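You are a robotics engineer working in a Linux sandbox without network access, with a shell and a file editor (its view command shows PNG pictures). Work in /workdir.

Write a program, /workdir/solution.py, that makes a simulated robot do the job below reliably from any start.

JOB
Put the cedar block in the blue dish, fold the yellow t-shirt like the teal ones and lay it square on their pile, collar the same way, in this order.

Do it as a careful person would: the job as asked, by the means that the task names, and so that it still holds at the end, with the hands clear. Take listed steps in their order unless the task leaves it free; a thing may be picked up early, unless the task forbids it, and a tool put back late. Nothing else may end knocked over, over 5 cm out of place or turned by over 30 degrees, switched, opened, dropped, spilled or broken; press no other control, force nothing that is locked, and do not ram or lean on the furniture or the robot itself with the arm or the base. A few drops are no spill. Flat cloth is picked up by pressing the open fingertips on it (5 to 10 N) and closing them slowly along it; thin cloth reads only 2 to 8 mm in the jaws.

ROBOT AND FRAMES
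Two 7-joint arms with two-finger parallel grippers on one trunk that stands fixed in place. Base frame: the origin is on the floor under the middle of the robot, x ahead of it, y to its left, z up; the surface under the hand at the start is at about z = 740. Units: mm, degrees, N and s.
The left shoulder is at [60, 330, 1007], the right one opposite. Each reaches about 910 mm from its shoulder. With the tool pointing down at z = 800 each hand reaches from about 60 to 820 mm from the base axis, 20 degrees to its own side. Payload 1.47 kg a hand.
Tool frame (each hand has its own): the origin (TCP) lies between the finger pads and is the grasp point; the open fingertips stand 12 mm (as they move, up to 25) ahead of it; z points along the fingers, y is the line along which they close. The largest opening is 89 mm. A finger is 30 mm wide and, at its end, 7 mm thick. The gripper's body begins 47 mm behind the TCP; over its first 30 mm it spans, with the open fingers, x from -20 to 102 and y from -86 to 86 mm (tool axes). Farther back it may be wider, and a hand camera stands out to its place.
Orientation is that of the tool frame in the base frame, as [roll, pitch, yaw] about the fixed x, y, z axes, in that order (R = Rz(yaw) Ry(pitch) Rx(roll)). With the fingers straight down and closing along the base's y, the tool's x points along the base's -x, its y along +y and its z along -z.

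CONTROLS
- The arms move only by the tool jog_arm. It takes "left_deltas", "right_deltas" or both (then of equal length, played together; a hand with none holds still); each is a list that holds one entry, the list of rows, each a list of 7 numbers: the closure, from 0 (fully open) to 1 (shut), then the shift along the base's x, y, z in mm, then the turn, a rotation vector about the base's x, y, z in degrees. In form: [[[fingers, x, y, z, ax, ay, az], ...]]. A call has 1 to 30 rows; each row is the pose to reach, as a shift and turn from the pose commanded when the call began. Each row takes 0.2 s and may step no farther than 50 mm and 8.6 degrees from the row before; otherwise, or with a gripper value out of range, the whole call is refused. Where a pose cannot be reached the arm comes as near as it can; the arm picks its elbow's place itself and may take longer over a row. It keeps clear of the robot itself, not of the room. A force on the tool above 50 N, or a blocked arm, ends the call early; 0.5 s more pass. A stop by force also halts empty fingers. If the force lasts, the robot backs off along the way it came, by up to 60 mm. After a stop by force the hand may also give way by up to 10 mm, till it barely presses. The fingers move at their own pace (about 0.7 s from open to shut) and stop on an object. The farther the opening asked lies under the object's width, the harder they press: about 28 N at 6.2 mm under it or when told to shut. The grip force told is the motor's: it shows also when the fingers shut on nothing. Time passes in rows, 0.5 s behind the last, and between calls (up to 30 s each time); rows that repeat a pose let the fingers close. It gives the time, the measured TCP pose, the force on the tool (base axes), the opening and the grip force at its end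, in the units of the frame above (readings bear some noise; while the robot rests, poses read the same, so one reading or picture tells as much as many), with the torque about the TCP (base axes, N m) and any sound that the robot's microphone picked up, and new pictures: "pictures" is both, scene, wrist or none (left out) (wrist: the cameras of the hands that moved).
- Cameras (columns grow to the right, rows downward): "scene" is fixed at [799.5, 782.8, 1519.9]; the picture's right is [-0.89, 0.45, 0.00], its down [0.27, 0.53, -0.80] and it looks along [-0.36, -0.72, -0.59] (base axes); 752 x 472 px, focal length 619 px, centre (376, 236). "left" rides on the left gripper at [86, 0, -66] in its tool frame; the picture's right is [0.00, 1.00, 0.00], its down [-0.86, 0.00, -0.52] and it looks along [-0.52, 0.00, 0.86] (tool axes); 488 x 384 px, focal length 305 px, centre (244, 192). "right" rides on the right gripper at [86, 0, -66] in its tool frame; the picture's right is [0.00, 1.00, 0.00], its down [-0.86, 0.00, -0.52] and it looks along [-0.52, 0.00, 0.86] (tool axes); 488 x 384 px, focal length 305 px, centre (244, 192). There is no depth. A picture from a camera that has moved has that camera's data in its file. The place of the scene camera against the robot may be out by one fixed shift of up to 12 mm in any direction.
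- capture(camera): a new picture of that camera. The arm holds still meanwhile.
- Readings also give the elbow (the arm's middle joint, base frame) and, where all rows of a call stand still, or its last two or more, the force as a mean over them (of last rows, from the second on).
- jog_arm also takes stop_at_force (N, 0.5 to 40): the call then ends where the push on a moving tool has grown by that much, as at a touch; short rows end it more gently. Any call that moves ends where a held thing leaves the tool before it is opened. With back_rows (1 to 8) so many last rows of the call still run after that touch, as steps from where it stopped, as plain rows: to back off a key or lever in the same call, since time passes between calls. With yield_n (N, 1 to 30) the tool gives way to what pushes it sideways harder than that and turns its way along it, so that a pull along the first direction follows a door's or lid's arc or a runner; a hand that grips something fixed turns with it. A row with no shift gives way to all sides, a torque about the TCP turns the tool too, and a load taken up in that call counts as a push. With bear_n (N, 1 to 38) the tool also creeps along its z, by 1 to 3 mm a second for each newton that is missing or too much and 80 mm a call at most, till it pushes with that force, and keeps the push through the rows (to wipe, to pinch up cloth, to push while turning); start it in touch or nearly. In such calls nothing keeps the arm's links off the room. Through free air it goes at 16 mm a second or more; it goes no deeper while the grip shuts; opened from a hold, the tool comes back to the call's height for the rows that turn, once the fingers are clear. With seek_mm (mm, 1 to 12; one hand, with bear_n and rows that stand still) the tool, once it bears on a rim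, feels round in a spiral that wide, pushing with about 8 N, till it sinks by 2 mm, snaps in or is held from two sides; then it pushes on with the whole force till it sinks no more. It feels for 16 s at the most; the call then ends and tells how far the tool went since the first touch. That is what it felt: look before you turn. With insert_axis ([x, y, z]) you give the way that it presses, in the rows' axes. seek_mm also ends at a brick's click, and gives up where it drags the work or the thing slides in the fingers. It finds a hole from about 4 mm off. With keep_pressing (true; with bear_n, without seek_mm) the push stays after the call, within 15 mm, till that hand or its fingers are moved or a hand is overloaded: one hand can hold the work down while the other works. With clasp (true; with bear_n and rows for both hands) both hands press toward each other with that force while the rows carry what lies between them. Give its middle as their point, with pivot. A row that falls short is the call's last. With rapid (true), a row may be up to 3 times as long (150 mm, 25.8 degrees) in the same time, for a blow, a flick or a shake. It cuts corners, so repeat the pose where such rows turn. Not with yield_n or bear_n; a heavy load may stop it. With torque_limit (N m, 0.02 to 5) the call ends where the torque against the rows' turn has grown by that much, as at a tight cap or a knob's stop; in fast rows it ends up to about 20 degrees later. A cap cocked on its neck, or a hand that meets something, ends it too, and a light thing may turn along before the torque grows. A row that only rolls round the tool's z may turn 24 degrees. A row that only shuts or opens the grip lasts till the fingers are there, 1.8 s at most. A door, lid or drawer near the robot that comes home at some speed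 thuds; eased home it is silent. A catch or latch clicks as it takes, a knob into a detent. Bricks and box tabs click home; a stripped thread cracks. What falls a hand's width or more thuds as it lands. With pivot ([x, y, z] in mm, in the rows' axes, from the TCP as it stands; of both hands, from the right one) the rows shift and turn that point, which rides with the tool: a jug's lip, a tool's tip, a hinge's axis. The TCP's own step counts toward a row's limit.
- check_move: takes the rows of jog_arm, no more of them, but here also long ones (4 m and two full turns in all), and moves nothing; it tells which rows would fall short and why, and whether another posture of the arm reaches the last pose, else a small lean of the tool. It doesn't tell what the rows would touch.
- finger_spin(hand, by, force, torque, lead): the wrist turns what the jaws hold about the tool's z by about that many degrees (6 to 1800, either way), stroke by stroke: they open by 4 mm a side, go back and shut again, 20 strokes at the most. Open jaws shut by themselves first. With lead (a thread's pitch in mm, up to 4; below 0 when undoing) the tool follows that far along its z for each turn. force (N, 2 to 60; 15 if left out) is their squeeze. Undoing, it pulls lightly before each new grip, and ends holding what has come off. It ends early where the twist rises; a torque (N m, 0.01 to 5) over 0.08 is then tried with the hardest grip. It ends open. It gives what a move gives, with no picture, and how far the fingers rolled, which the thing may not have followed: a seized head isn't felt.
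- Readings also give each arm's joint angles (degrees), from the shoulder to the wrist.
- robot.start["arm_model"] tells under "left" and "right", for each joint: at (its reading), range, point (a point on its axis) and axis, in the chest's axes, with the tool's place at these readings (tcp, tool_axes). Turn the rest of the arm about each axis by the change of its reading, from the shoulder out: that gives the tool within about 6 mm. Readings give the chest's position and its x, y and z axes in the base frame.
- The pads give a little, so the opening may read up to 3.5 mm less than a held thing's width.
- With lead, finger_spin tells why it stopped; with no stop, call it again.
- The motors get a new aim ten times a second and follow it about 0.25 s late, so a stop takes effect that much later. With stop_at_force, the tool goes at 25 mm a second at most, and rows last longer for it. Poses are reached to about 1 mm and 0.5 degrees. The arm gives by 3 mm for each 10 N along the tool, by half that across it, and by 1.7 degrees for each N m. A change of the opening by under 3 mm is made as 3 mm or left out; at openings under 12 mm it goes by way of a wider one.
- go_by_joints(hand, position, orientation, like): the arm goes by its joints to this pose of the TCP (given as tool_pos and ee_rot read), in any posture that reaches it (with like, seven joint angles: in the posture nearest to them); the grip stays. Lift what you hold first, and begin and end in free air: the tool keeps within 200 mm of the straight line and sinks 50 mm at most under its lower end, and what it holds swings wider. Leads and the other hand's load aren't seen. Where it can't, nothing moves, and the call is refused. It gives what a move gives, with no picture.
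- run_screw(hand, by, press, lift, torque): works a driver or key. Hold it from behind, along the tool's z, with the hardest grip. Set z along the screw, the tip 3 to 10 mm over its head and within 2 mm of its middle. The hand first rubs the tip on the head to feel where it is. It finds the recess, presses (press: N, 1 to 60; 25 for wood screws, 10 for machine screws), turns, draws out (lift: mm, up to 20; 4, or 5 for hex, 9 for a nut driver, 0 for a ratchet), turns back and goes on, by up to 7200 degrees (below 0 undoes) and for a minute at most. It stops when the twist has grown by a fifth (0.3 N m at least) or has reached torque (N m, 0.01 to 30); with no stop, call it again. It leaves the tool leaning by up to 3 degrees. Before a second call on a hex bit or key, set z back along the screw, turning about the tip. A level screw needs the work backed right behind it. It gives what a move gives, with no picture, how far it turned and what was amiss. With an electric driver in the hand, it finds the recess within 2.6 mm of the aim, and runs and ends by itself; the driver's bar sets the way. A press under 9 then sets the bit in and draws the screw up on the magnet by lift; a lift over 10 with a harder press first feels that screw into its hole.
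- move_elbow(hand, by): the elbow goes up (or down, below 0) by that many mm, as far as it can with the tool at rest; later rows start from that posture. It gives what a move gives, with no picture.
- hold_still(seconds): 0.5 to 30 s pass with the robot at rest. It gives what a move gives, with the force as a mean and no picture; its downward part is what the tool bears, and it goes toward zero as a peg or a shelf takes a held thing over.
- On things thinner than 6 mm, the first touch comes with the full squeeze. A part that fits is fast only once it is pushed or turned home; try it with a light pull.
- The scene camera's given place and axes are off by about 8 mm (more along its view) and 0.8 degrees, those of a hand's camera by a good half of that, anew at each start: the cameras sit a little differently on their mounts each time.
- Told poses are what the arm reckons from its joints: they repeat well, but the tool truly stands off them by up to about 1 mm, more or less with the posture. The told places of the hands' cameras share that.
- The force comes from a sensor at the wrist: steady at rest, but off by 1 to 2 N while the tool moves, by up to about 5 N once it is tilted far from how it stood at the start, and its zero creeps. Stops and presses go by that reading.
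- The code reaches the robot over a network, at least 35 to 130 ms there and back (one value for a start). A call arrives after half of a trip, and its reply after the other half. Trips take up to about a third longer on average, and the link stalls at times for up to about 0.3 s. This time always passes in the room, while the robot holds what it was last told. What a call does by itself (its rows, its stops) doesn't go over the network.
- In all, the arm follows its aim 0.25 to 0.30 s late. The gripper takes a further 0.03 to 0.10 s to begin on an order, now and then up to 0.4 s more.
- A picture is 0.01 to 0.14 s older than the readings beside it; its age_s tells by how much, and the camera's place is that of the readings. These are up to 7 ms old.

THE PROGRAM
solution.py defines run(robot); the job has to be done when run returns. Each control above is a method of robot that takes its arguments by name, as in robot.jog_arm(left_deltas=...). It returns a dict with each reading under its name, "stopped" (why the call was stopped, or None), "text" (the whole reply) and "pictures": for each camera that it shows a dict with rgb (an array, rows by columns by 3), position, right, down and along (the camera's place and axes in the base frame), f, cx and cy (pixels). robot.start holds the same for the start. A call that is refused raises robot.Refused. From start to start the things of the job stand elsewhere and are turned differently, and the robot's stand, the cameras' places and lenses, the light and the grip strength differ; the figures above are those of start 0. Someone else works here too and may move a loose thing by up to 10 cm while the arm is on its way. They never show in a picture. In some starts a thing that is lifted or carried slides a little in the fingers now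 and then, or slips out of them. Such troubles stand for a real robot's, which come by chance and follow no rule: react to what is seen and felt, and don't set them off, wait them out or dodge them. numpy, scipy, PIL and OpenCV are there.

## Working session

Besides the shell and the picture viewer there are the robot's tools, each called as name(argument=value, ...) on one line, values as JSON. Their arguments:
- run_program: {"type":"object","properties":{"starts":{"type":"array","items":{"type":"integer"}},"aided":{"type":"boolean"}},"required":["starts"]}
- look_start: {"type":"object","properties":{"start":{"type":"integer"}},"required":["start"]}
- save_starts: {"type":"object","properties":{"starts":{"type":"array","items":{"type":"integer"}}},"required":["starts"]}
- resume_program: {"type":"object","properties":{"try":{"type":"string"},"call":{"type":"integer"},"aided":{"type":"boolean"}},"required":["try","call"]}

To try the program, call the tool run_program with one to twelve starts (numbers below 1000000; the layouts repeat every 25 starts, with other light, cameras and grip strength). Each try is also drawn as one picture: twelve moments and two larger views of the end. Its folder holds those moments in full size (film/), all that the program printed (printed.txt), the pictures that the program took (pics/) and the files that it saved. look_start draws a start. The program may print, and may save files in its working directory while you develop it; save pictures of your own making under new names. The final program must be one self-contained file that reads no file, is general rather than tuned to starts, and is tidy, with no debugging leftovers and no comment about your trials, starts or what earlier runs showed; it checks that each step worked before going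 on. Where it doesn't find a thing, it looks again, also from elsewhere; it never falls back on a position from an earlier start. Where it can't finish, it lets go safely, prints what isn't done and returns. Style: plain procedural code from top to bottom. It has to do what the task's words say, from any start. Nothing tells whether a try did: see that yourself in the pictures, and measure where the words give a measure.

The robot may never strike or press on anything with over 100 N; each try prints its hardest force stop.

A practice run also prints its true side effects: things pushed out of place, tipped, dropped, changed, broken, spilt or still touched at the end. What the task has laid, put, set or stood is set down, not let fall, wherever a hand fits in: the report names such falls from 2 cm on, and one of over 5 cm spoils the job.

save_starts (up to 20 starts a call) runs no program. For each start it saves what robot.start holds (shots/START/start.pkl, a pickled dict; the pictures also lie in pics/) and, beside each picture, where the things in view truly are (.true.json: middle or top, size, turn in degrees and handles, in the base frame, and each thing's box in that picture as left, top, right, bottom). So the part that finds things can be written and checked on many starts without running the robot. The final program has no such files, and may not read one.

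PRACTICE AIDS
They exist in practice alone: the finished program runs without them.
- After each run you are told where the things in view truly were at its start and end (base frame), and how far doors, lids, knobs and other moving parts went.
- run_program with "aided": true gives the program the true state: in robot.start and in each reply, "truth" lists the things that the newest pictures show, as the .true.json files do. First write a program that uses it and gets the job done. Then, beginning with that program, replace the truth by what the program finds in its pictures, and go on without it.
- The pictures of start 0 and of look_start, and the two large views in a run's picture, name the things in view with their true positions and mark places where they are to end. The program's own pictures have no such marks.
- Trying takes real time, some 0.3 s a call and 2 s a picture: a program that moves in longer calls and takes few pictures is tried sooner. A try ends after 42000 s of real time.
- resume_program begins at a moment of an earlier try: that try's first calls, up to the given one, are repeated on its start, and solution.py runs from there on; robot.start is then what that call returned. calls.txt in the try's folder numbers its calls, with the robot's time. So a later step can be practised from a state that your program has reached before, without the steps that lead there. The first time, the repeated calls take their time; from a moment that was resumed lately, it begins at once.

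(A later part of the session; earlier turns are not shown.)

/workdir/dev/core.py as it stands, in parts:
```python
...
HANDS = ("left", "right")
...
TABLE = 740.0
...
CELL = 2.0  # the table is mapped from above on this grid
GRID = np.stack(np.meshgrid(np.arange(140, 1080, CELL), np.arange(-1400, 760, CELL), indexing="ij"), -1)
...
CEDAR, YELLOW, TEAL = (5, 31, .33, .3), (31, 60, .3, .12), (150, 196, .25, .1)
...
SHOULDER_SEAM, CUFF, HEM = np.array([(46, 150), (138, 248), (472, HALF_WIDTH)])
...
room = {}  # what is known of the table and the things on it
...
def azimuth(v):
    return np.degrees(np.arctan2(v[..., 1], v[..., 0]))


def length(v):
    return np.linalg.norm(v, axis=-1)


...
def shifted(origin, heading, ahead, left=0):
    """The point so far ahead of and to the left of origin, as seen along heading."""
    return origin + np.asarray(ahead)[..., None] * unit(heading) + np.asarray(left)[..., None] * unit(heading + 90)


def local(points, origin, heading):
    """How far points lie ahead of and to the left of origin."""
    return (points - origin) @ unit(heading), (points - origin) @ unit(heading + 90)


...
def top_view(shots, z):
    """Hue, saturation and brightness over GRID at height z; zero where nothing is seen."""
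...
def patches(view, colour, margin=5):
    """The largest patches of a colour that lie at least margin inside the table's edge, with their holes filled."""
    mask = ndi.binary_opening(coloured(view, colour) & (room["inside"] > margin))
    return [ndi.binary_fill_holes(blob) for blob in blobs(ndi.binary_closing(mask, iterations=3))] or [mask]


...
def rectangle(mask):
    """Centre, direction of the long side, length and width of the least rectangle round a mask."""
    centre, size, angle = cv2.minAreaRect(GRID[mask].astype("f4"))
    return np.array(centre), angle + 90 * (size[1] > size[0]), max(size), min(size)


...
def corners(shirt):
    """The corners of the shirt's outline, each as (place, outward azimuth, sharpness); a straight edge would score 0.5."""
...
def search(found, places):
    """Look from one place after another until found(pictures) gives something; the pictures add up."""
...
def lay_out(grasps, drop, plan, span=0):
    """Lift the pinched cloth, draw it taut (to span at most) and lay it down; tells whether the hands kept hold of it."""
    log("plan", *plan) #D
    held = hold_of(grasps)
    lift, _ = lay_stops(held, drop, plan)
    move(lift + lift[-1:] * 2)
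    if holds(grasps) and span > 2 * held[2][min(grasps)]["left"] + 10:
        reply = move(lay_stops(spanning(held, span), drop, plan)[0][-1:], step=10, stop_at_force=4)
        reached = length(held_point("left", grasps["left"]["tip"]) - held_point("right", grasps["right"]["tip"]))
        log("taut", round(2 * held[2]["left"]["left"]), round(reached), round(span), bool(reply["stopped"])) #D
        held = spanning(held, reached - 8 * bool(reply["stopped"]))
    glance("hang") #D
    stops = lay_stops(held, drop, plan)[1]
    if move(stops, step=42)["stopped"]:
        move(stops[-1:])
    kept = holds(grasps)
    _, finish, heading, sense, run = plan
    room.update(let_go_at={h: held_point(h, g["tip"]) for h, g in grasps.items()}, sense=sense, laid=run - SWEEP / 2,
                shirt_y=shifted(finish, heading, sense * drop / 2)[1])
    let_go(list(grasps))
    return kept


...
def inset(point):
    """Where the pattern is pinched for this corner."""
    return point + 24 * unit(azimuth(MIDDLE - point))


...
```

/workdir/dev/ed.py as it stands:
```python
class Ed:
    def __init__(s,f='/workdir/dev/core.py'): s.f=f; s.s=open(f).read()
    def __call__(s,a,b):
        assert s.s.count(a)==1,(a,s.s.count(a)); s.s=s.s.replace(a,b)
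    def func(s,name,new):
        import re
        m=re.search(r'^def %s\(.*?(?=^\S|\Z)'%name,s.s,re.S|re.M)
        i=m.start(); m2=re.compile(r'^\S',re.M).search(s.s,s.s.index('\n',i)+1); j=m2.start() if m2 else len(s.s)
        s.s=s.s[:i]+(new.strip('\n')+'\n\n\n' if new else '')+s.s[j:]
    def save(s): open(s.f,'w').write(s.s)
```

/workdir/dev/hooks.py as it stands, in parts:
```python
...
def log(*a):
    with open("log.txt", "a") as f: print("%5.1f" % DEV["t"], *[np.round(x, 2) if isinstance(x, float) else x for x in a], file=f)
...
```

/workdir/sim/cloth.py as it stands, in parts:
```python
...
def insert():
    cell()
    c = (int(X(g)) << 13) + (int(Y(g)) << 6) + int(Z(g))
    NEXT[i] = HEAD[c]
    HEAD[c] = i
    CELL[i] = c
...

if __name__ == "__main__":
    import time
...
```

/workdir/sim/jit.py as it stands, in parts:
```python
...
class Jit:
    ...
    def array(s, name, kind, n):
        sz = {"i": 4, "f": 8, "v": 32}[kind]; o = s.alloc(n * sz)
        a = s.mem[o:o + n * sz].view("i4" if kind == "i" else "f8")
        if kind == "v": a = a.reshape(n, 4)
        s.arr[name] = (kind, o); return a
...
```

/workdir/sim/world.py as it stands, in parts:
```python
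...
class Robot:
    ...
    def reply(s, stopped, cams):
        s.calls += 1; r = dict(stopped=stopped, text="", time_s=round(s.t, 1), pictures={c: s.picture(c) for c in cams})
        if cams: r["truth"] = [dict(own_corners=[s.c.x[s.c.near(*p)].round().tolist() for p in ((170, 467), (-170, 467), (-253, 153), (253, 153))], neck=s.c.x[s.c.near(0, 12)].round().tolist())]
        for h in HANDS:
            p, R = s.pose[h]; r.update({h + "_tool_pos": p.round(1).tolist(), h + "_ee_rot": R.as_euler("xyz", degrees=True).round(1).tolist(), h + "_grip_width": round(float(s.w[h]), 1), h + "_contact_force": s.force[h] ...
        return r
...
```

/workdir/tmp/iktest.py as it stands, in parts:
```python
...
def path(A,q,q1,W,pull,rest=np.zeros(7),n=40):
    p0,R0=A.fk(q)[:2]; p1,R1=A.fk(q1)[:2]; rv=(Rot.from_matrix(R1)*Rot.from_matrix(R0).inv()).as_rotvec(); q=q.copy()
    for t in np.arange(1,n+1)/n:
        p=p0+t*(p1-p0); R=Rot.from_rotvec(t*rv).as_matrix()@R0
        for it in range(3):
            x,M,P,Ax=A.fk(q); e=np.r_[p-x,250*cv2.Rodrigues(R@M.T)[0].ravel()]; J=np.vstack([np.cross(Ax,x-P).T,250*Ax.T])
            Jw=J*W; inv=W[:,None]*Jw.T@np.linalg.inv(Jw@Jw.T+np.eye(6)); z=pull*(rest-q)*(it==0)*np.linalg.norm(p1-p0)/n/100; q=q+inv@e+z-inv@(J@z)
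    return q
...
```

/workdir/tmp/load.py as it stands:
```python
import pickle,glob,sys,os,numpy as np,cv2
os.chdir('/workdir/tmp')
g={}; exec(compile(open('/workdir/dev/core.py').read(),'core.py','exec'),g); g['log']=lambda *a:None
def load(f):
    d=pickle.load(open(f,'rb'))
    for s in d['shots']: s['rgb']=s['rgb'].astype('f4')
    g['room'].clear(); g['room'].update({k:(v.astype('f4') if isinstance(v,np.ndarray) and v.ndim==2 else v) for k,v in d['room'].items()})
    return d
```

```bash
cd /workdir; cat > tmp/t3.py <<'E'
exec(open('/workdir/tmp/load.py').read())
globals().update({k:v for k,v in g.items() if not k.startswith('__')})
import re
T={0:(609,2,9),11:(597,81,8),5:(477,155,-22),23:(665,-45,-8),16:(697,-143,23),4:(577,-240,33)}
def rect(s,c,h,z):
    P = shifted(c, h, *np.meshgrid(np.arange(165, -165, -.7), np.arange(160, -160, -.7), indexing="ij"))
    ray = np.dstack([P, np.full(P.shape[:2], z)]) - s["position"]; u, v = ((s[k] - .5 + s["f"] * (ray @ s[a]) / (ray @ s["along"])).astype("f4") for k, a in (("cx", "right"), ("cy", "down")))
    im = np.clip(cv2.remap(s["rgb"].astype("f4"), u, v, cv2.INTER_CUBIC)[..., ::-1] * 190, 0, 255).astype("u1").copy()
    cv2.rectangle(im,(int((160-107.5)/.7),int((165-122)/.7)),(int((160+107.5)/.7),int((165+122)/.7)),(0,0,255),1); return im
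ims=[]
for k,(x,y,h) in T.items():
    c=np.array([x,y],float); out=[]
    for l in open(f'/workdir/runs/013_start{k}/log.txt'):
        m=re.search(r' pile \(array\(\[\s*(\S+?)\s*,\s*(\S+?)\s*\]\), np.float64\((\S+)\)\)',l)
        if m: p=np.array([float(m[1]),float(m[2])]); out.append([*local(p,c,h),float(m[3])-h])
    print(k,np.round(out).astype(int).tolist())
    d=load(f'/workdir/runs/013_start{k}/s01.pkl'); s=min(d['shots'],key=lambda s:abs(s['position'][1]-y)); ims.append(rect(s,c,h,775))
for k,n in ((0,9),(11,8),(5,12)):
    x,y,h=T[k]; d=load(f'/workdir/runs/013_start{k}/s{n:02d}.pkl'); im=rect(d['shots'][0],np.array([x,y],float),h,797)
    for p in d['truth'][0]['corners']+[d['truth'][0]['neck']]+[d['truth'][0]['centre']]: a,l=local(np.array(p[:2]),np.array([x,y]),h); cv2.circle(im,(int((160-l)/.7),int((165-a)/.7)),4,(255,0,0),2); print(k,round(a),round(l),p[2])
    ims.append(im)
ims+=[ims[0]*0]*3
cv2.imwrite('/workdir/tmp/a.png',np.vstack([np.hstack(ims[i:i+4]) for i in (0,4,8)]))
E
python3 tmp/t3.py
```

```text
0 [[3, 7, 4], [2, 7, 4], [2, 7, 4], [2, 8, 5], [3, 10, 4], [2, 7, 5], [3, 10, 4], [2, 7, 4], [1, 8, 4], [-5, -1, 3], [-3, 3, 2], [-5, 0, 2], [-3, 6, 1]]
11 [[-2, 4, -1], [-2, 4, -1], [-2, 4, -1], [-2, 4, -1], [-2, 5, -1], [-2, 4, 0], [-1, 4, -1], [-2, 5, -1]]
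5 [[0, -2, 0], [-1, 0, 0], [0, -1, -1], [0, 0, -1], [-1, 1, 0], [0, 0, 0], [0, 0, -1], [-1, 0, -1], [0, 0, 0], [0, 0, 0], [-1, -1, 0], [-1, -2, -1]]
23 [[-1, 8, 0], [-2, 2, 0], [-2, 5, -1], [-2, 7, 0], [-2, 2, -1], [-2, 2, 0], [-2, 2, 0], [-2, 4, -1], [-2, 2, 0], [-2, 2, 0], [-2, 2, 0], [-2, 2, 0], [-1, 5, 0], [-2, 3, -1]]
16 [[-6, 1, 0], [-6, 4, 0], [-6, 5, -1], [-5, 1, 0], [-6, 3, -1], [-5, 2, 0], [-6, 2, 0], [-6, 7, -1], [-6, 3, -2], [-6, 0, 0], [-6, 4, -1]]
4 [[-3, -8, -1], [-3, -2, -1], [-3, -6, -1], [-2, -6, -1], [-2, 1, -1], [-3, -7, -1], [-3, 3, -1], [-2, -2, -1], [-3, 4, -1], [-2, -6, -1], [-3, 3, -1]]
0 -119 87 803.0
0 -93 -78 813.0
0 136 -46 788.0
0 119 123 783.0
0 109 20 791.0
0 -3 19 796.0
11 -113 109 796.0
11 -123 -77 805.0
11 112 -79 792.0
11 132 101 780.0
11 106 4 788.0
11 -12 9 795.0
5 -121 -78 805.0
5 116 -81 791.0
5 116 102 791.0
5 -118 88 800.0
5 113 7 790.0
5 -4 3 796.0
```

View /workdir/tmp/a.png

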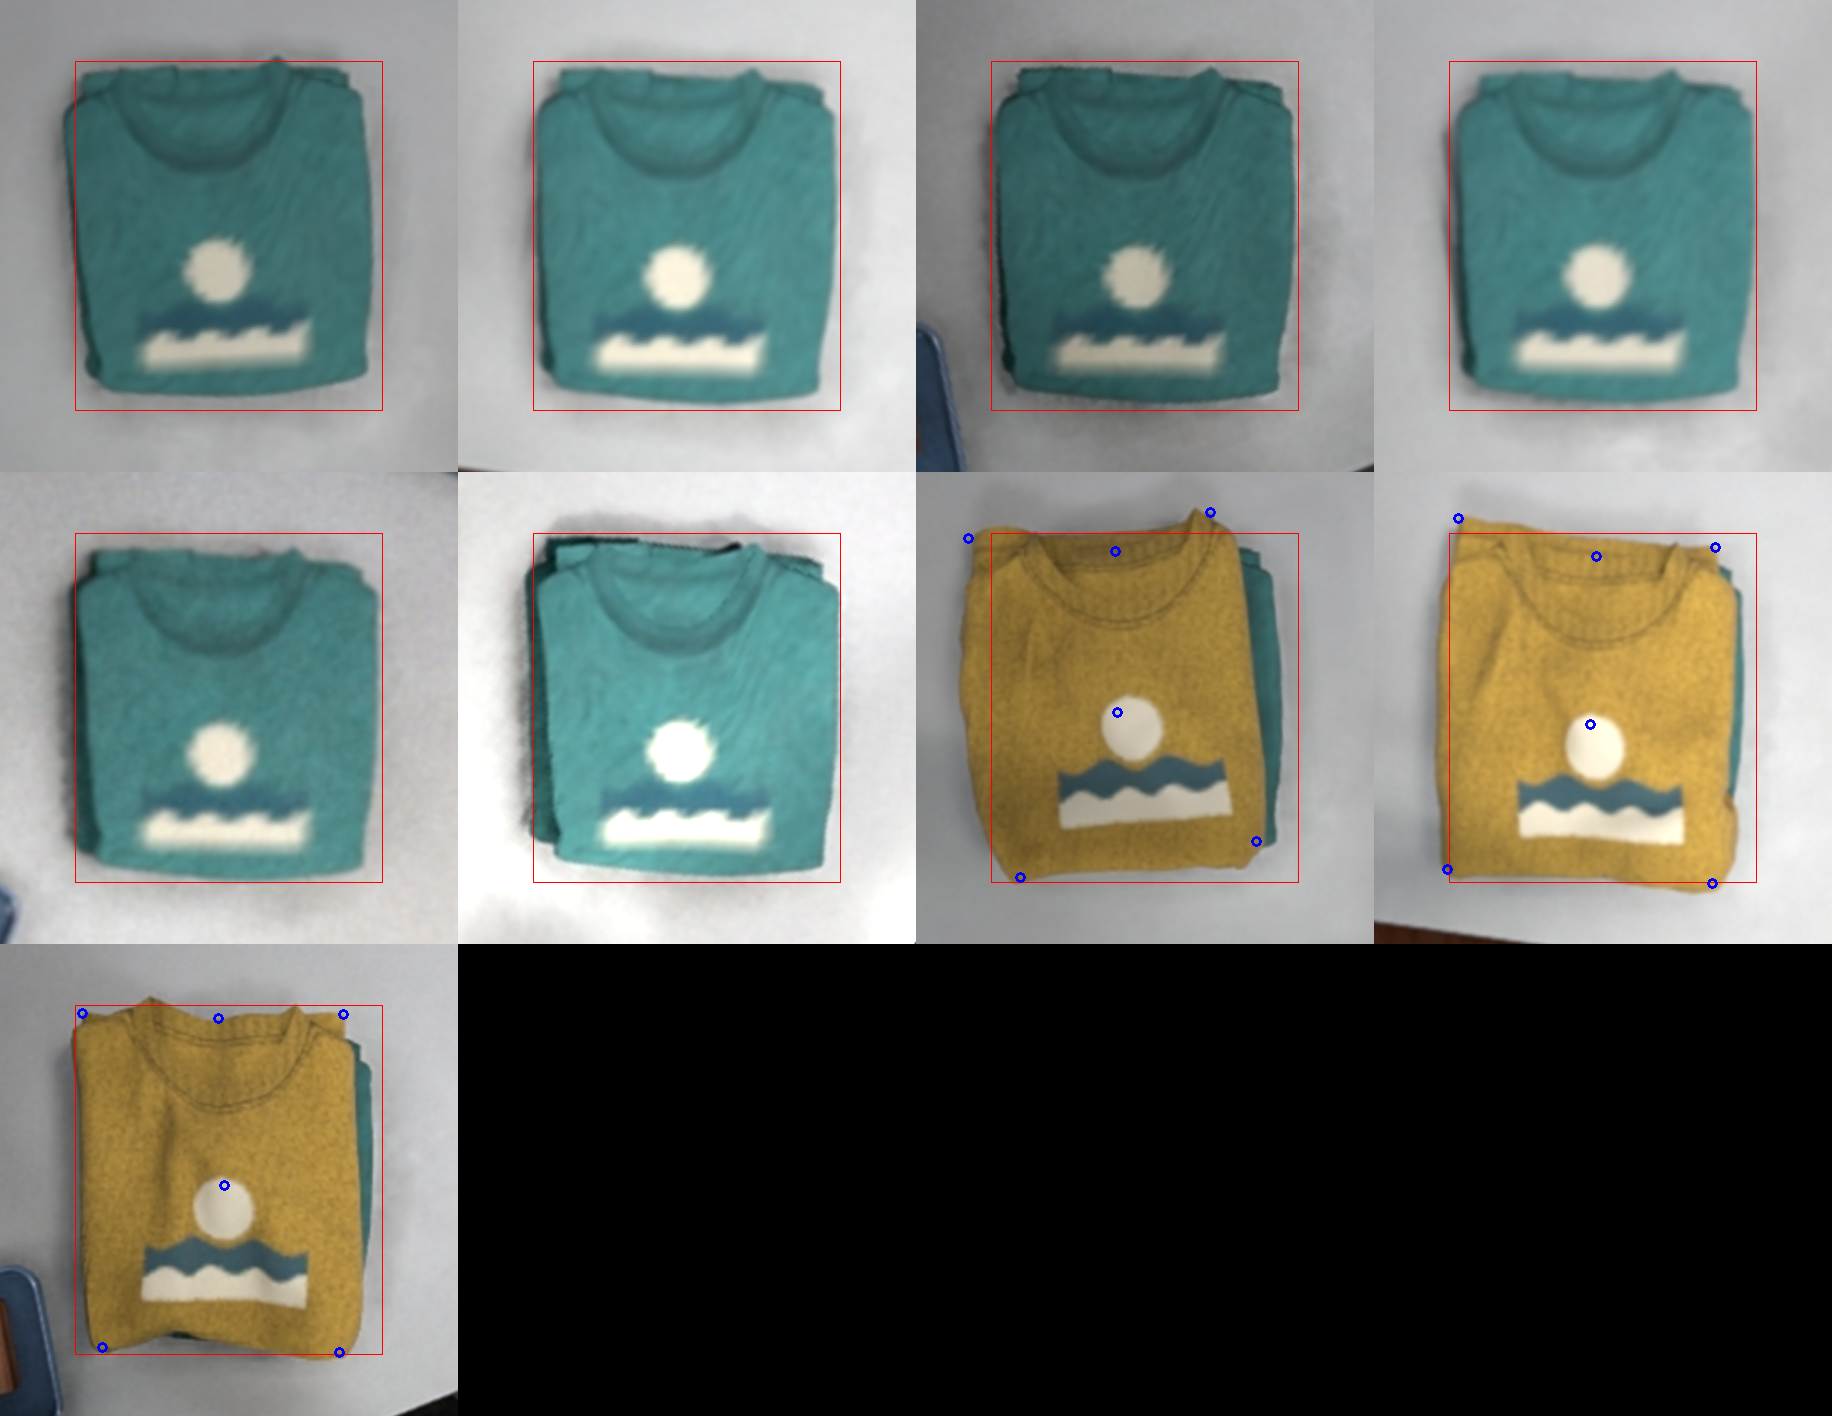

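```bash
cd /workdir; ls runs/013_start11/film runs/013_start5/film; python3 - <<'E'
import cv2,glob,numpy as np
ims=[]
for k in (11,5):
    f=sorted(glob.glob(f'/workdir/runs/013_start{k}/film/*'))
    im=cv2.imread(f'/workdir/runs/013_start{k}/film.png'); print(im.shape)
    ims.append(im[-im.shape[0]*2//5:])
cv2.imwrite('/workdir/tmp/a.png',np.vstack(ims))
E
```

```text
runs/013_start11/film:
00_0s.png
01_21s.png
02_45s.png
03_63s.png
04_81s.png
05_106s.png
06_132s.png
07_161s.png
08_189s.png
09_214s.png
10_260s.png
11_287s.png

runs/013_start5/film:
00_0s.png
01_25s.png
02_54s.png
03_76s.png
04_99s.png
05_120s.png
06_157s.png
07_196s.png
08_242s.png
09_296s.png
10_348s.png
11_392s.png
(1000, 1280, 3)
(1000, 1280, 3)
```

View /workdir/tmp/a.png

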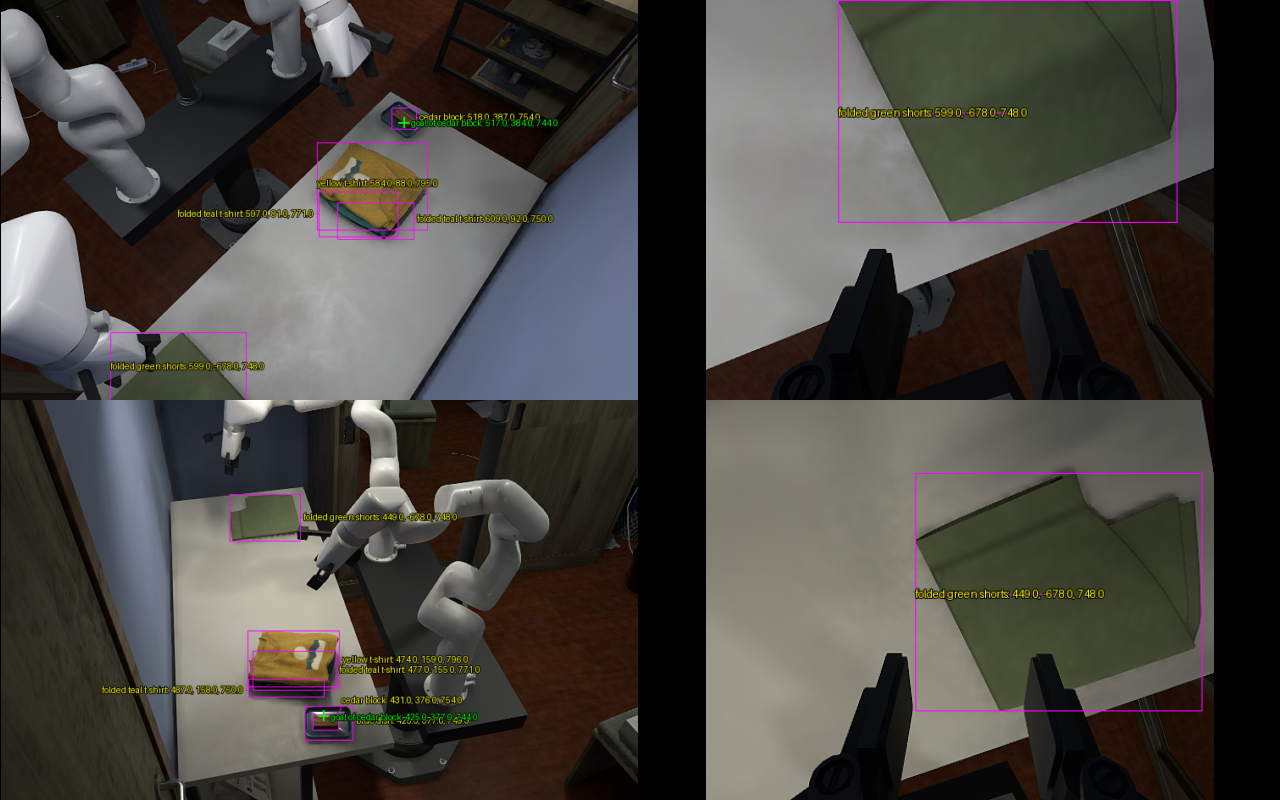

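```bash
cd /workdir; python3 - <<'E'
import cv2,glob,numpy as np
ims=[]
for k,f,c in ((11,'film/11_287s.png',(440,225)),(5,'film/11_392s.png',(345,312)),(0,'g08_draped.png',(275,320))):
    im=cv2.imread(f'/workdir/runs/013_start{k}/{f}'); print(im.shape); s=im.shape[1]/752
    ims.append(cv2.resize(cv2.getRectSubPix(im,(int(200*s),int(170*s)),(c[0]*s,c[1]*s)),(640,544),interpolation=cv2.INTER_CUBIC))
cv2.imwrite('/workdir/tmp/a.png',np.clip(np.hstack(ims)*1.4,0,255).astype('u1'))
E
```

```text
(400, 640, 3)
(400, 640, 3)
(472, 752, 3)
```

View /workdir/tmp/a.png

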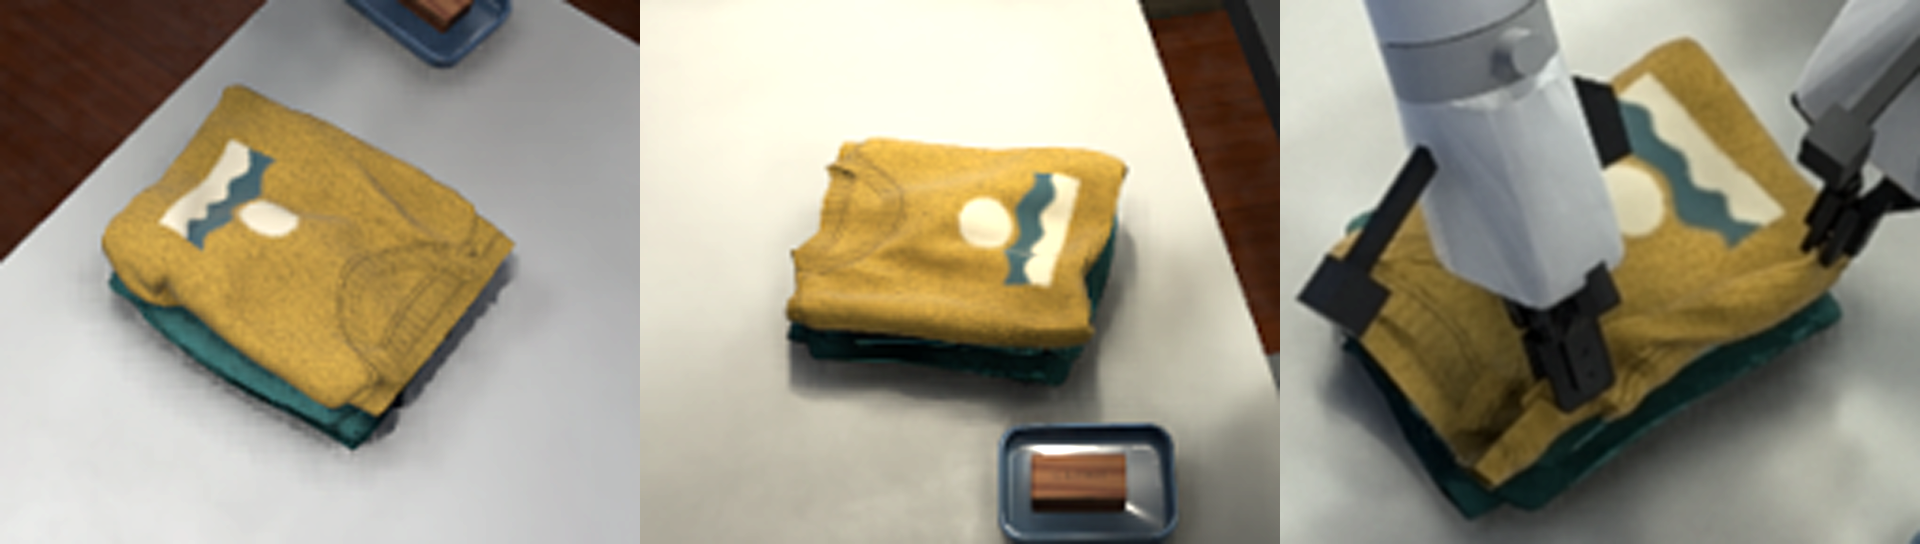

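```bash
cd /workdir; cat > tmp/wd.py <<'E'
import re,glob,sys
for d in sorted(glob.glob('/workdir/runs/%s_*'%sys.argv[1])):
    L=open(d+'/log.txt').read().splitlines(); n=0; out=[]
    for i,l in enumerate(L):
        if '=====' in l: n=int(l.split()[2])
        if ' pinch {' in l:
            nxt=next((re.findall(r"'(\w+)'\] area",m) for m in L[i:] if '=====' in m),['?']) or ['piled']
            hands=re.findall(r"'(left|right)'",l); ws=[]
            for m in L[i+1:i+12]:
                if '=====' in m or ' pinch {' in m: break
                if '|' in m:
                    w=dict(re.findall(r'([lr]) \[[^\]]*\] w([\d.]+)',m)); w=[float(w[h[0]]) for h in hands if h[0] in w]
                    if w and max(w)<15: ws.append(w)
            out.append('%d%s:%s'%(n+1,nxt[0][:4],'>'.join('/'.join('%.1f'%x for x in w) for w in ws[:2])))
    print(d[-7:],'  '.join(out))
E
python3 tmp/wd.py 013; python3 tmp/wd.py 012
```

```text
_start0 3stra:6.5>5.9  4diag:7.1/3.7>6.8/3.1  5stra:3.1>3.1  6diag:4.7/5.6>4.3/5.6  7hem:4.0/4.0>4.0/3.7  8halv:3.7/2.8>3.7/2.8  9pile:6.5/4.3>5.3/4.0  11stra:4.7>5.3  12diag:8.1/4.3>5.3/4.0  13side:5.3/3.7>5.3/3.7  14side:0.0/3.1  14side:0.0  14side:8.1>3.7  15?:3.7/4.7>3.7/4.3
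start11 3stra:5.9>4.9  4diag:3.5/2.7>3.5/2.7  5side:4.1/4.1>4.1/4.1  6hem:4.1/7.3>3.5/5.1  7halv:3.5/6.8>3.2/5.1  8pile:6.8/6.5>6.5/5.9
start16 3stra:3.5>3.5  4diag:4.1/4.1>4.1/3.5  5stra:4.1>4.1  6diag:5.5/4.1>4.3/4.1  7shou:4.3/3.2>4.1/3.2  8side:4.1/4.9>3.5/4.9  9side:3.5/4.1>3.2/4.1  10halv:4.3/3.5>3.5/3.5  11stra:4.9>4.9  12diag:4.3/5.2>4.3/4.9  13side:8.7/3.2>8.1/3.2  14?:2.0/4.1>1.7/4.1
start23 3stra:6.0>4.8  4diag:8.0/2.8>7.2/2.8  5shou:7.2/4.0>6.0/3.6  6shou:6.4/6.8>4.0/6.0  7stra:6.0>6.0  8diag:7.6/2.8>6.8/2.4  9stra:4.0>4.0  10diag:7.2/4.0>6.4/3.6  11lost:4.8/1.2>4.4/0.0  12stra:4.0>4.0  13diag:5.2/4.4>4.8/4.0  14?:6.4/2.8>5.2/2.8
_start4 3stra:3.6>3.2  4diag:6.4/4.0>4.8/3.6  5stra:4.4>4.4  6diag:8.0/4.0>7.2/4.0  7stra:6.0>5.2  8stra:6.8>6.4  9diag:7.2/3.6>6.0/3.6  10stra:4.4>4.4  11diag:7.6/6.4>6.8/6.0  12stra:5.2>4.8  13diag:6.4/4.0>6.0/4.0  14?:6.8/4.0>6.8/3.6
_start5 3stra:4.3>4.3  4diag:3.6/6.9>3.2/6.4  5shou:4.3/6.4>4.1/5.2  6stra:3.6>3.6  7diag:3.6/4.3>3.6/4.1  8shou:4.1/6.0>3.6/4.8  9shou:4.8/7.1>4.3/6.4  10hem:4.3/4.3>4.3/4.1  11halv:4.1/7.1>4.1/4.1  12pile:6.9/3.6>6.4/3.6
_start0 3stra:4.0>4.0  4stra:2.8>2.5  5diag:4.3/6.8>4.3/5.9  6stra:4.0>3.7  7diag:4.3/4.0>4.3/3.7  8halv:2.8/4.3>2.8/4.3  9stra:6.8>4.3  10diag:4.0/4.3>4.0/4.3  11side:3.1/8.4>2.8/4.7  12side:4.3/4.0>4.0/4.0  13?:4.0/5.9>4.0/4.3
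start17 3stra:0.0  3stra:2.3>2.1  4stra:3.7>3.2  5stra:4.4>4.4  6stra:8.1>4.8  7stra:5.3>4.8  8stra:3.7>3.7  9stra:7.1>4.8  10stra:3.2>3.2  11stra:4.4>4.4  12stra:4.4>3.9  13?:3.9>3.7
start20 3stra:8.1>4.4  4diag:3.7/5.5>3.2/5.3  5side:3.7/3.2>3.7/3.2  6flat:6.9/3.9>3.7/3.9  7halv:3.7/4.8>3.2/4.4  8pile:7.1/4.4>6.4/3.9  10stra:6.0>5.3  11stra:3.9>3.7  12stra:2.8>2.8  13diag:7.6/3.7>7.1/3.7  14?:4.4/3.9>3.9/3.9
_start3 3stra:4.8>4.4  4diag:4.4/6.1>4.0/5.7  5lost:  5lost:  5lost:  6stra:6.7>6.7  7diag:2.3/6.7>2.3/6.3  8stra:6.3>4.0  9diag:4.0/2.3>4.0/2.3  10side:4.0/4.4>3.6/4.0  11halv:4.0/4.0>3.1/3.6  12stra:4.8>4.8  13?:3.6/4.0>3.6/4.0
_start8 3stra:7.0>3.5  4diag:4.3/3.9>4.3/3.9  5side:3.5/7.0>3.1/3.9  6stra:3.5>3.5  7diag:2.0/6.2>1.6/3.5  8side:3.9/3.5>3.5/3.5  9flat:0.0/5.1  9flat:  10flat:3.9/5.1>3.9/5.1  11halv:4.3/3.5>3.9/3.1  12pile:7.0/2.0>6.2/2.0  14?:3.9>3.9
_start9 3stra:3.5>3.1  4diag:3.1/4.5>3.1/4.5  5side:3.5/3.5>3.5/3.5  6side:4.9/4.5>4.5/3.8  7halv:4.9/3.5>4.5/3.1  8stra:4.9>4.9  9stra:2.4>2.4  10diag:6.6/3.8>3.1/3.8  11side:8.4/3.5>3.5/3.5  12flat:3.1/3.8>2.8/3.8  13?:3.5/3.5>3.5/3.5
```

```bash
cd /workdir; awk '/===== 4 /,/===== 6 /' runs/013_start11/log.txt | sed 's/ q\[[^]]*\]//g; s/ f\[[^]]*\]//g; s/np.float64//g; s/array//g' | cut -c1-120
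```

```text
160.9 ===== 4 ['heap', 'strand', 'strand', 'diagonal'] area 97840.0 [{'name': 'yellow t-shirt', 'centre': [669.0, -353.0
160.9 fit 0.86 [453. 153.] [  65. -136.] 25
160.9 pick [ 46 150] [ 547. -454.] [ 550. -450.]
160.9 pick [  46 -150] [ 820. -546.] [ 820. -560.]
160.9 pick [472 167] [640. -47.] [630. -58.]
164.2       | l [479, 56, 1296] w88.8 r [618, -379, 1038] w88.8  W1975
166.5       | l [568, 93, 1041] w88.8 r [618, -379, 1040] w88.8  W1980
166.5 check 3 every row is in reach
166.5 side cost 58 drop 387 [([453., 153.]), ([ 65., 136.])] ((42.04534402085818), ([ 780., -260.]), 0, -1, (431.5684591
166.5 check 10 every row is in reach
166.5 pinch {'left': (([640., -80.]), -95, (4.)), 'right': (([ 567., -433.]), 74, (0.))}
170.6       | l [640, -81, 768] w40.5 r [566, -433, 768] w40.5  W2014
174.1       | l [640, -81, 768] w4.1 r [567, -433, 766] w4.1  W2133
174.1 plan 42.05 [ 780. -260.] 0 -1 431.57
177.7       | l [346, -82, 1187] w4.1 r [346, -440, 1187] w4.1  W2283
179.5       | l [349, -55, 1190] w4.1 r [349, -466, 1190] w4.1  W2346
179.5 taut 360 412 413 False
183.7       | l [772, -51, 779] w4.1 r [778, -465, 797] w4.1  W2510
185.6       | l [760, -41, 844] w44.8 r [774, -466, 865] w44.8  W2553
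189.0       | l [479, 149, 1298] w88.8 r [478, -260, 1297] w88.3  W2563
189.0 print [513.  74.] 7.6 sun 54 3 band [ 25. 115.] 2316 1532
189.0 pile (([594.65361345,  84.47119666]), (7.640853261591985))
189.0 ===== 5 ['heap', 'strand', 'strand', 'diagonal', 'side'] area 156492.0 [{'name': 'yellow t-shirt', 'centre': [644.
189.0 fit 0.99 [453. 153.] [ 65. 136.] 25
189.0 pick [ 46 150] [ 790. -472.] [ 806. -468.]
189.0 pick [  46 -150] [ 521. -485.] [ 518. -488.]
189.0 pick [ 138 -248] [ 419. -397.] [ 380. -388.]
189.0 pick [472 167] [790. -46.] [798. -50.]
189.0 pick [ 472 -167] [485. -60.] [488. -58.]
194.8       | l [479, 150, 1297] w88.8 r [618, -379, 1039] w88.3  W2580
197.1       | l [567, 94, 1041] w88.8 r [618, -379, 1040] w88.3  W2585
197.1 check 3 every row is in reach
197.1 side cost 54 drop 387 [([ 453., -153.]), ([  65., -136.])] ((35.77126731397678), ([640., -60.]), 90, -1, (396.5684
197.1 check 12 left hand would fall short: row 7 (row 7: the arm would meet the other arm; short by 33.0 mm and 9.0 degr
197.1 check 3 every row is in reach
197.1 hem cost 56 drop 453 [([ 453., -153.]), ([453., 153.])] ((38.96031417662621), ([ 560., -480.]), 70, 1, (460.0))
197.1 check 10 every row is in reach
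197.1 pinch {'left': (([506., -74.]), 3, (0.)), 'right': (([783., -69.]), 0, (16.))}
200.3       | l [506, -75, 810] w40.0 r [787, -68, 771] w40.0  W2614
204.2       | l [506, -74, 767] w40.0 r [787, -68, 771] w40.0 stopped in row 17 (left hand): the force on the tool chang
207.6       | l [507, -76, 767] w4.1 r [791, -67, 770] w7.3  W2876
207.6 plan 38.96 [ 560. -480.] 70 1 460.0
211.8       | l [582, 13, 1249] w3.5 r [838, -115, 1243] w5.1  W2981
213.6       | l [568, 18, 1253] w3.5 r [853, -118, 1247] w5.1 stopped in row 3 (right hand): the force on the tool chang
213.6 taut 280 313 330 True
218.1       | l [417, -413, 776] w3.5 r [712, -546, 794] w4.9  W3161
219.7       | l [417, -393, 838] w44.8 r [707, -560, 862] w44.8  W3220
223.7       | l [478, 143, 1297] w88.8 r [479, -267, 1296] w88.3  W3240
223.7 print [514.  74.] 7.4 sun 54 3 band [ 25. 115.] 2344 1512
223.7 pile (([595.07558395,  84.89681429]), (7.37673106218071))
223.7 ===== 6 ['heap', 'strand', 'strand', 'diagonal', 'side', 'hem'] area 139340.0 [{'name': 'yellow t-shirt', 'centre'
```

```bash
cd /workdir; cat > tmp/dv.py <<'E'
exec(open('/workdir/tmp/load.py').read())
globals().update({k:v for k,v in g.items() if not k.startswith('__')})
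def states(kind,runs=('012','013')):
    for f in sorted(sum((glob.glob(f'/workdir/runs/{r}_*/s??.pkl') for r in runs),[])):
        d=pickle.load(open(f,'rb'))
        if d['steps'][-1] in kind and d['truth']: yield f
def frame(d,scale=1.6,half=(330,380)):
    view=top_view(d['shots'],TABLE+5); shirt=patches(view,YELLOW,-70)[0]
    L,R=(room['let_go_at'][h] for h in HANDS); mid=(L+R)/2; hd=azimuth(L-R)-90; sense=room['sense']
    hd2=hd+180*(sense<0); c=shifted(mid,hd2,150)
    P=shifted(c,hd2,*np.meshgrid(np.arange(260,-230,-scale),np.arange(360,-360,-scale),indexing='ij'))
    rgb=np.clip(cv2.cvtColor(view,cv2.COLOR_HSV2BGR)*210,0,255).astype('u1'); ij=((P-GRID[0,0])/CELL).astype('f4')
    im=cv2.remap(rgb,ij[...,1],ij[...,0],cv2.INTER_CUBIC)
    px=lambda p:(int((360-local(np.array(p[:2]),c,hd2)[1])/scale),int((260-local(np.array(p[:2]),c,hd2)[0])/scale))
    T=d['truth'][0]
    for p,col in zip(T['own_corners']+[T['neck']],[(255,0,0),(255,255,0),(0,255,0),(255,0,255),(255,255,255)]): cv2.circle(im,px(p),5,col,2)
    for h in HANDS: cv2.putText(im,h[0].upper(),px(room['let_go_at'][h]),0,.6,(0,0,0),2)
    return view,shirt,im,px
def sheet(ims,n,f='/workdir/tmp/a.png'):
    ims=ims+[ims[0]*0]*(-len(ims)%n); cv2.imwrite(f,np.vstack([np.hstack(ims[i:i+n]) for i in range(0,len(ims),n)]))
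if __name__=='__main__':
    ims=[]
    for f in states(['diagonal']):
        d=load(f)
        if 'sense' not in room: print(f,list(room)); continue
        view,shirt,im,px=frame(d,1.9)
        for c in corners(shirt): cv2.circle(im,px(c[0]),2,(0,0,255),-1)
        cv2.putText(im,f[14:-4].replace('_start',' ')+' %d'%room.get('laid',0),(4,14),0,.5,(0,0,255)); ims.append(im)
    sheet(ims,5)
E
python3 tmp/dv.py
```

```text
(no output)
```

View /workdir/tmp/a.png

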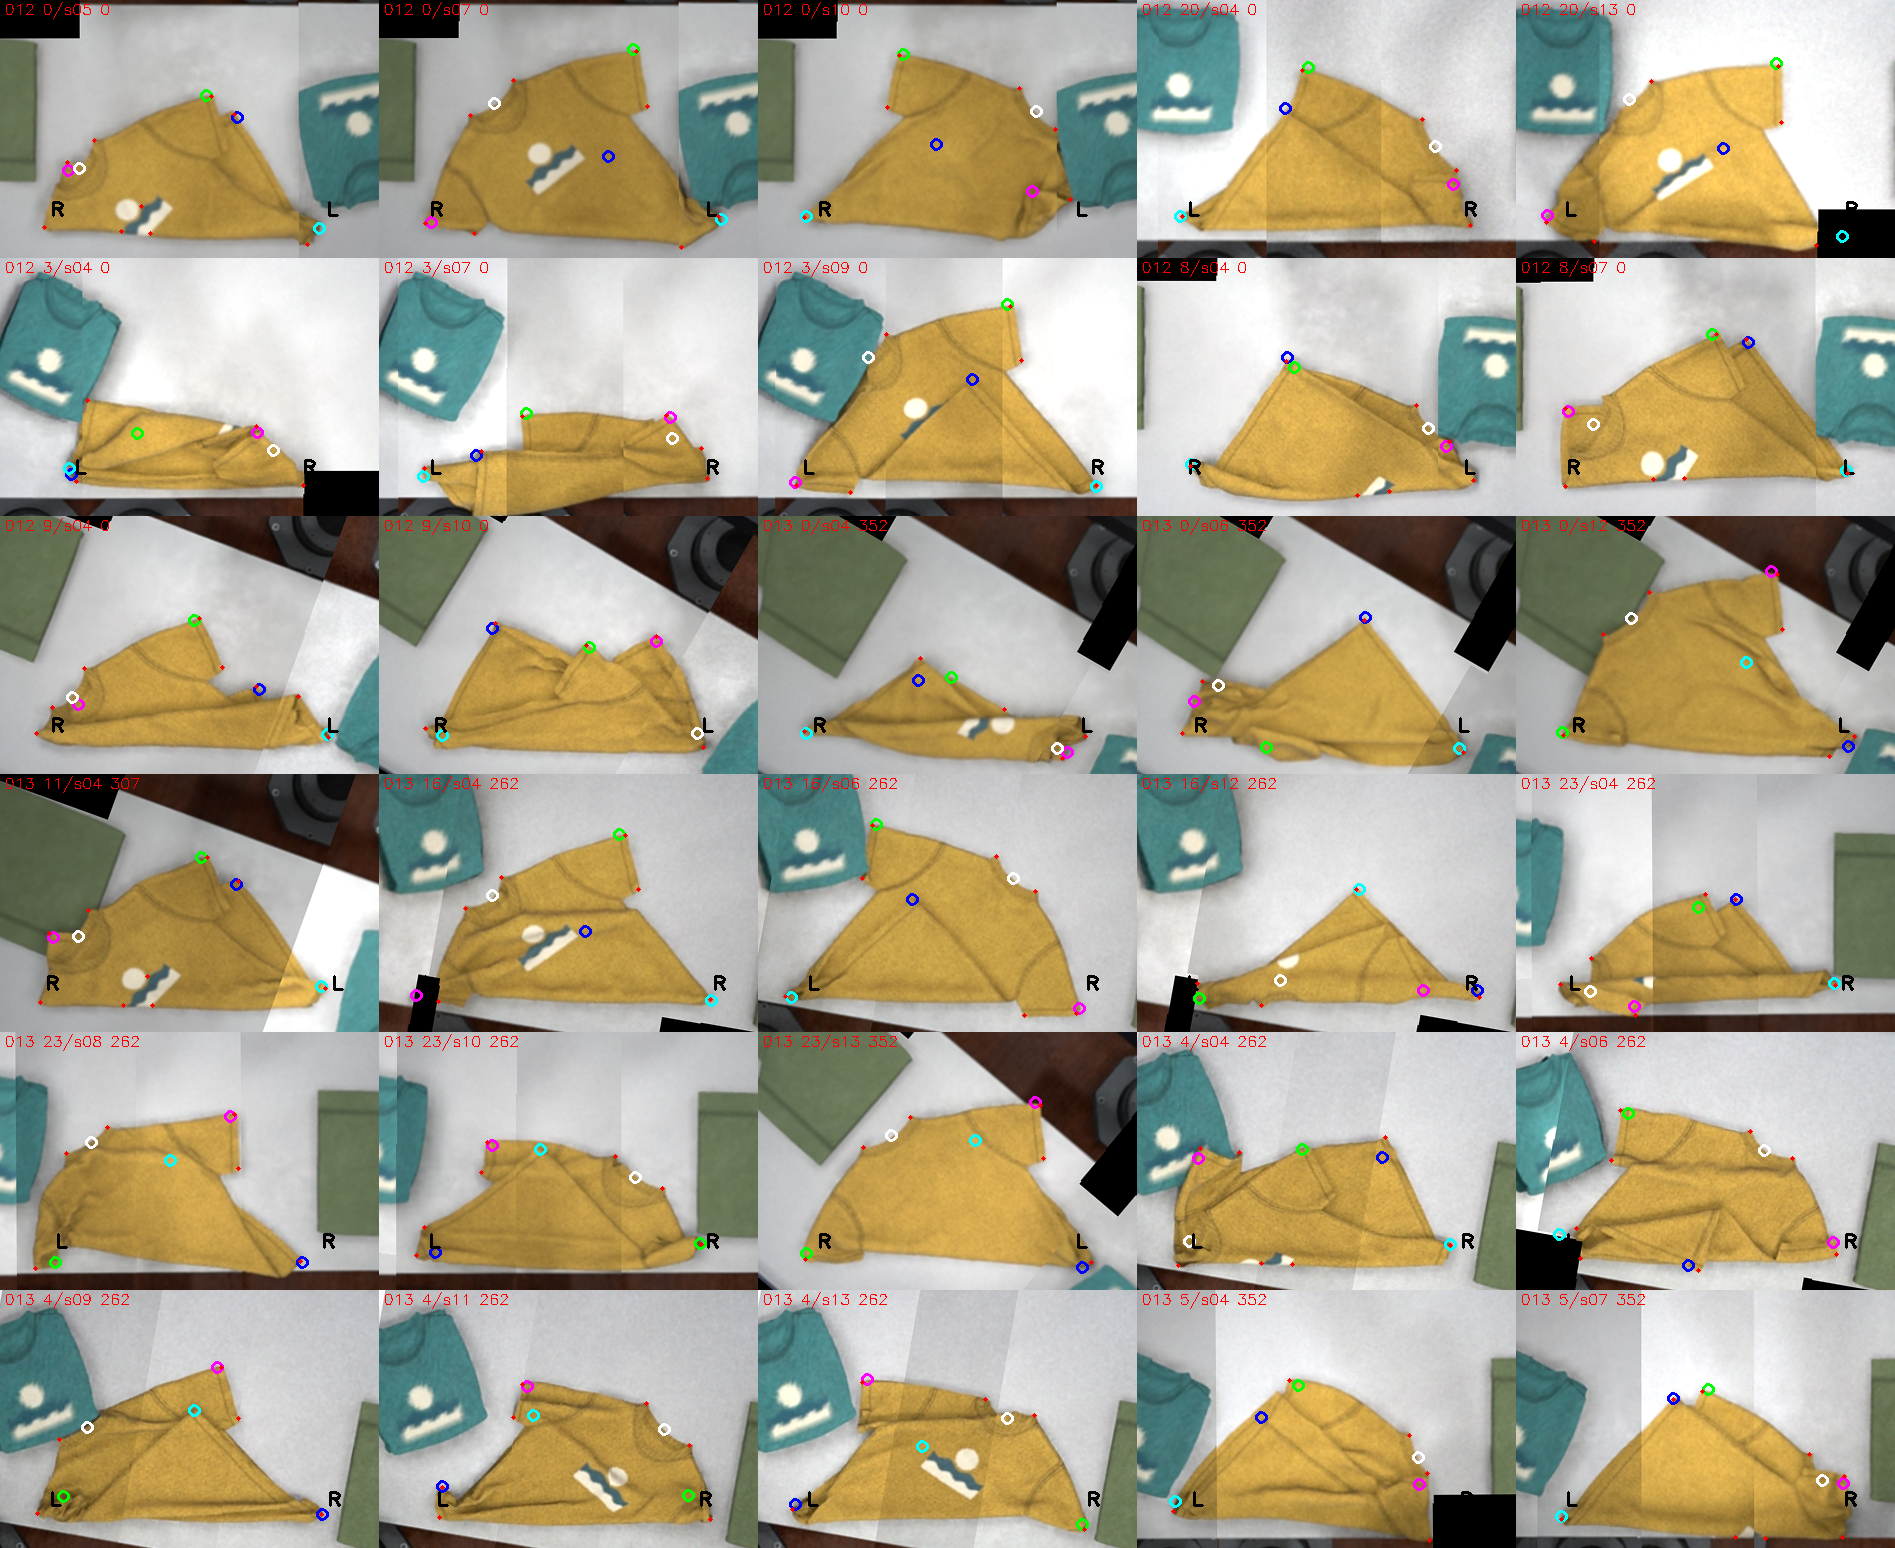

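```bash
cd /workdir; cat > tmp/e.py <<'E'
import sys; sys.path.insert(0,'/workdir/dev')
from ed import Ed
e=Ed()
e('''def recognise(view, shirt):''','''def rim_of(shirt):
    return GRID[shirt & ~ndi.binary_erosion(shirt)]


def pick_on_rim(shirt, place, point):
    """The pick at this place on the shirt's outline, which is taken to be that point of the pattern."""
    inward = azimuth(GRID[shirt & (length(GRID - place) < 55)].mean(0) - place)
    return shifted(place, inward, 24), inward, inset(point)


def diagonal_picks(shirt):
    """The corners that can be taken once the shirt is laid down from a diagonal, by name and side.

    The free cuff lies farthest from the hands' line. From there the outline bulges along both shoulders to the one
    hand, and falls straight to the hem corner at the other. Without a bulge it is the free hem corner that lies there.
    """
    left, right = (room["let_go_at"][h] for h in HANDS)
    middle, heading = (left + right) / 2, azimuth(left - right) - 90 * room["sense"]
    rim = rim_of(shirt)
    depth, along = local(rim, middle, heading)
    apex = max(corners(shirt), key=lambda corner: local(corner[0], middle, heading)[0] + 150 * corner[2])[0]
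    height, aside = local(apex, middle, heading)
    if height < 190:
        return {}
    ends = {side: rim[(side * along - 3 * np.maximum(0, depth - 25)).argmax()] for side in (1, -1)}
    beyond = {side: -side * local(rim, apex, azimuth(end - apex))[1] * -1 for side, end in ends.items()}
    bulges = {}
    for side, end in ends.items():
        ahead, out = local(GRID[shirt], apex, azimuth(end - apex))
        bulges[side] = ((side * out < 0) & (ahead > 110)).sum() * CELL ** 2
    top = max(bulges, key=bulges.get)
    log("apex", apex, round(height), bulges) #D
    if bulges[top] < 3500:
        top = max(ends, key=lambda side: length(ends[side] - apex))
        places = {("hem", 1): apex, ("shoulder", 1): ends[top]}
    else:
        upper = rim[top * local(rim, apex, azimuth(ends[top] - apex))[1] < 5]
        upper = upper[top * (local(upper, middle, heading)[1] - aside) > 0]
        shoulder = upper[abs(length(upper - apex) - length(CUFF - SHOULDER_SEAM)).argmin()]
        other = upper[abs(length(upper - shoulder) - 2 * SHOULDER_SEAM[1]).argmin()]
        places = {("shoulder", -1): shoulder, ("shoulder", 1): other}
    places["hem", -1] = ends[-top]
    return {(name, side): pick_on_rim(shirt, place, CORNERS[name] * [1, side]) for (name, side), place in places.items()}


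def recognise(view, shirt):''')
e('''WAIST = np.array''','''CORNERS = {"shoulder": SHOULDER_SEAM, "cuff": CUFF, "hem": HEM}
WAIST = np.array''')
e('''    beyond = {side: -side * local(rim, apex, azimuth(end - apex))[1] * -1 for side, end in ends.items()}
''','')
e.save()
E
python3 tmp/e.py; cat > tmp/d2.py <<'E'
__name__='x'; exec(open('/workdir/tmp/dv.py').read())
ims=[]; msg=[]; g['log']=lambda *a: msg.append(a)
for f in states(['diagonal']):
    d=load(f); view,shirt,im,px=frame(d,1.9); msg.clear()
    P=diagonal_picks(shirt)
    for (n,s),p in P.items(): cv2.circle(im,px(p[0]),4,(0,0,255),-1); cv2.putText(im,n[0]+'+-'[s<0],px(p[0]),0,.6,(0,0,120),2)
    cv2.putText(im,f[14:-4].replace('_start',' ')+(' %d %s'%(msg[0][2],[int(v) for v in msg[0][3].values()]) if msg else ''),(4,14),0,.5,(0,0,255)); ims.append(im)
sheet(ims,5)
E
python3 tmp/d2.py
```

```text
(no output)
```

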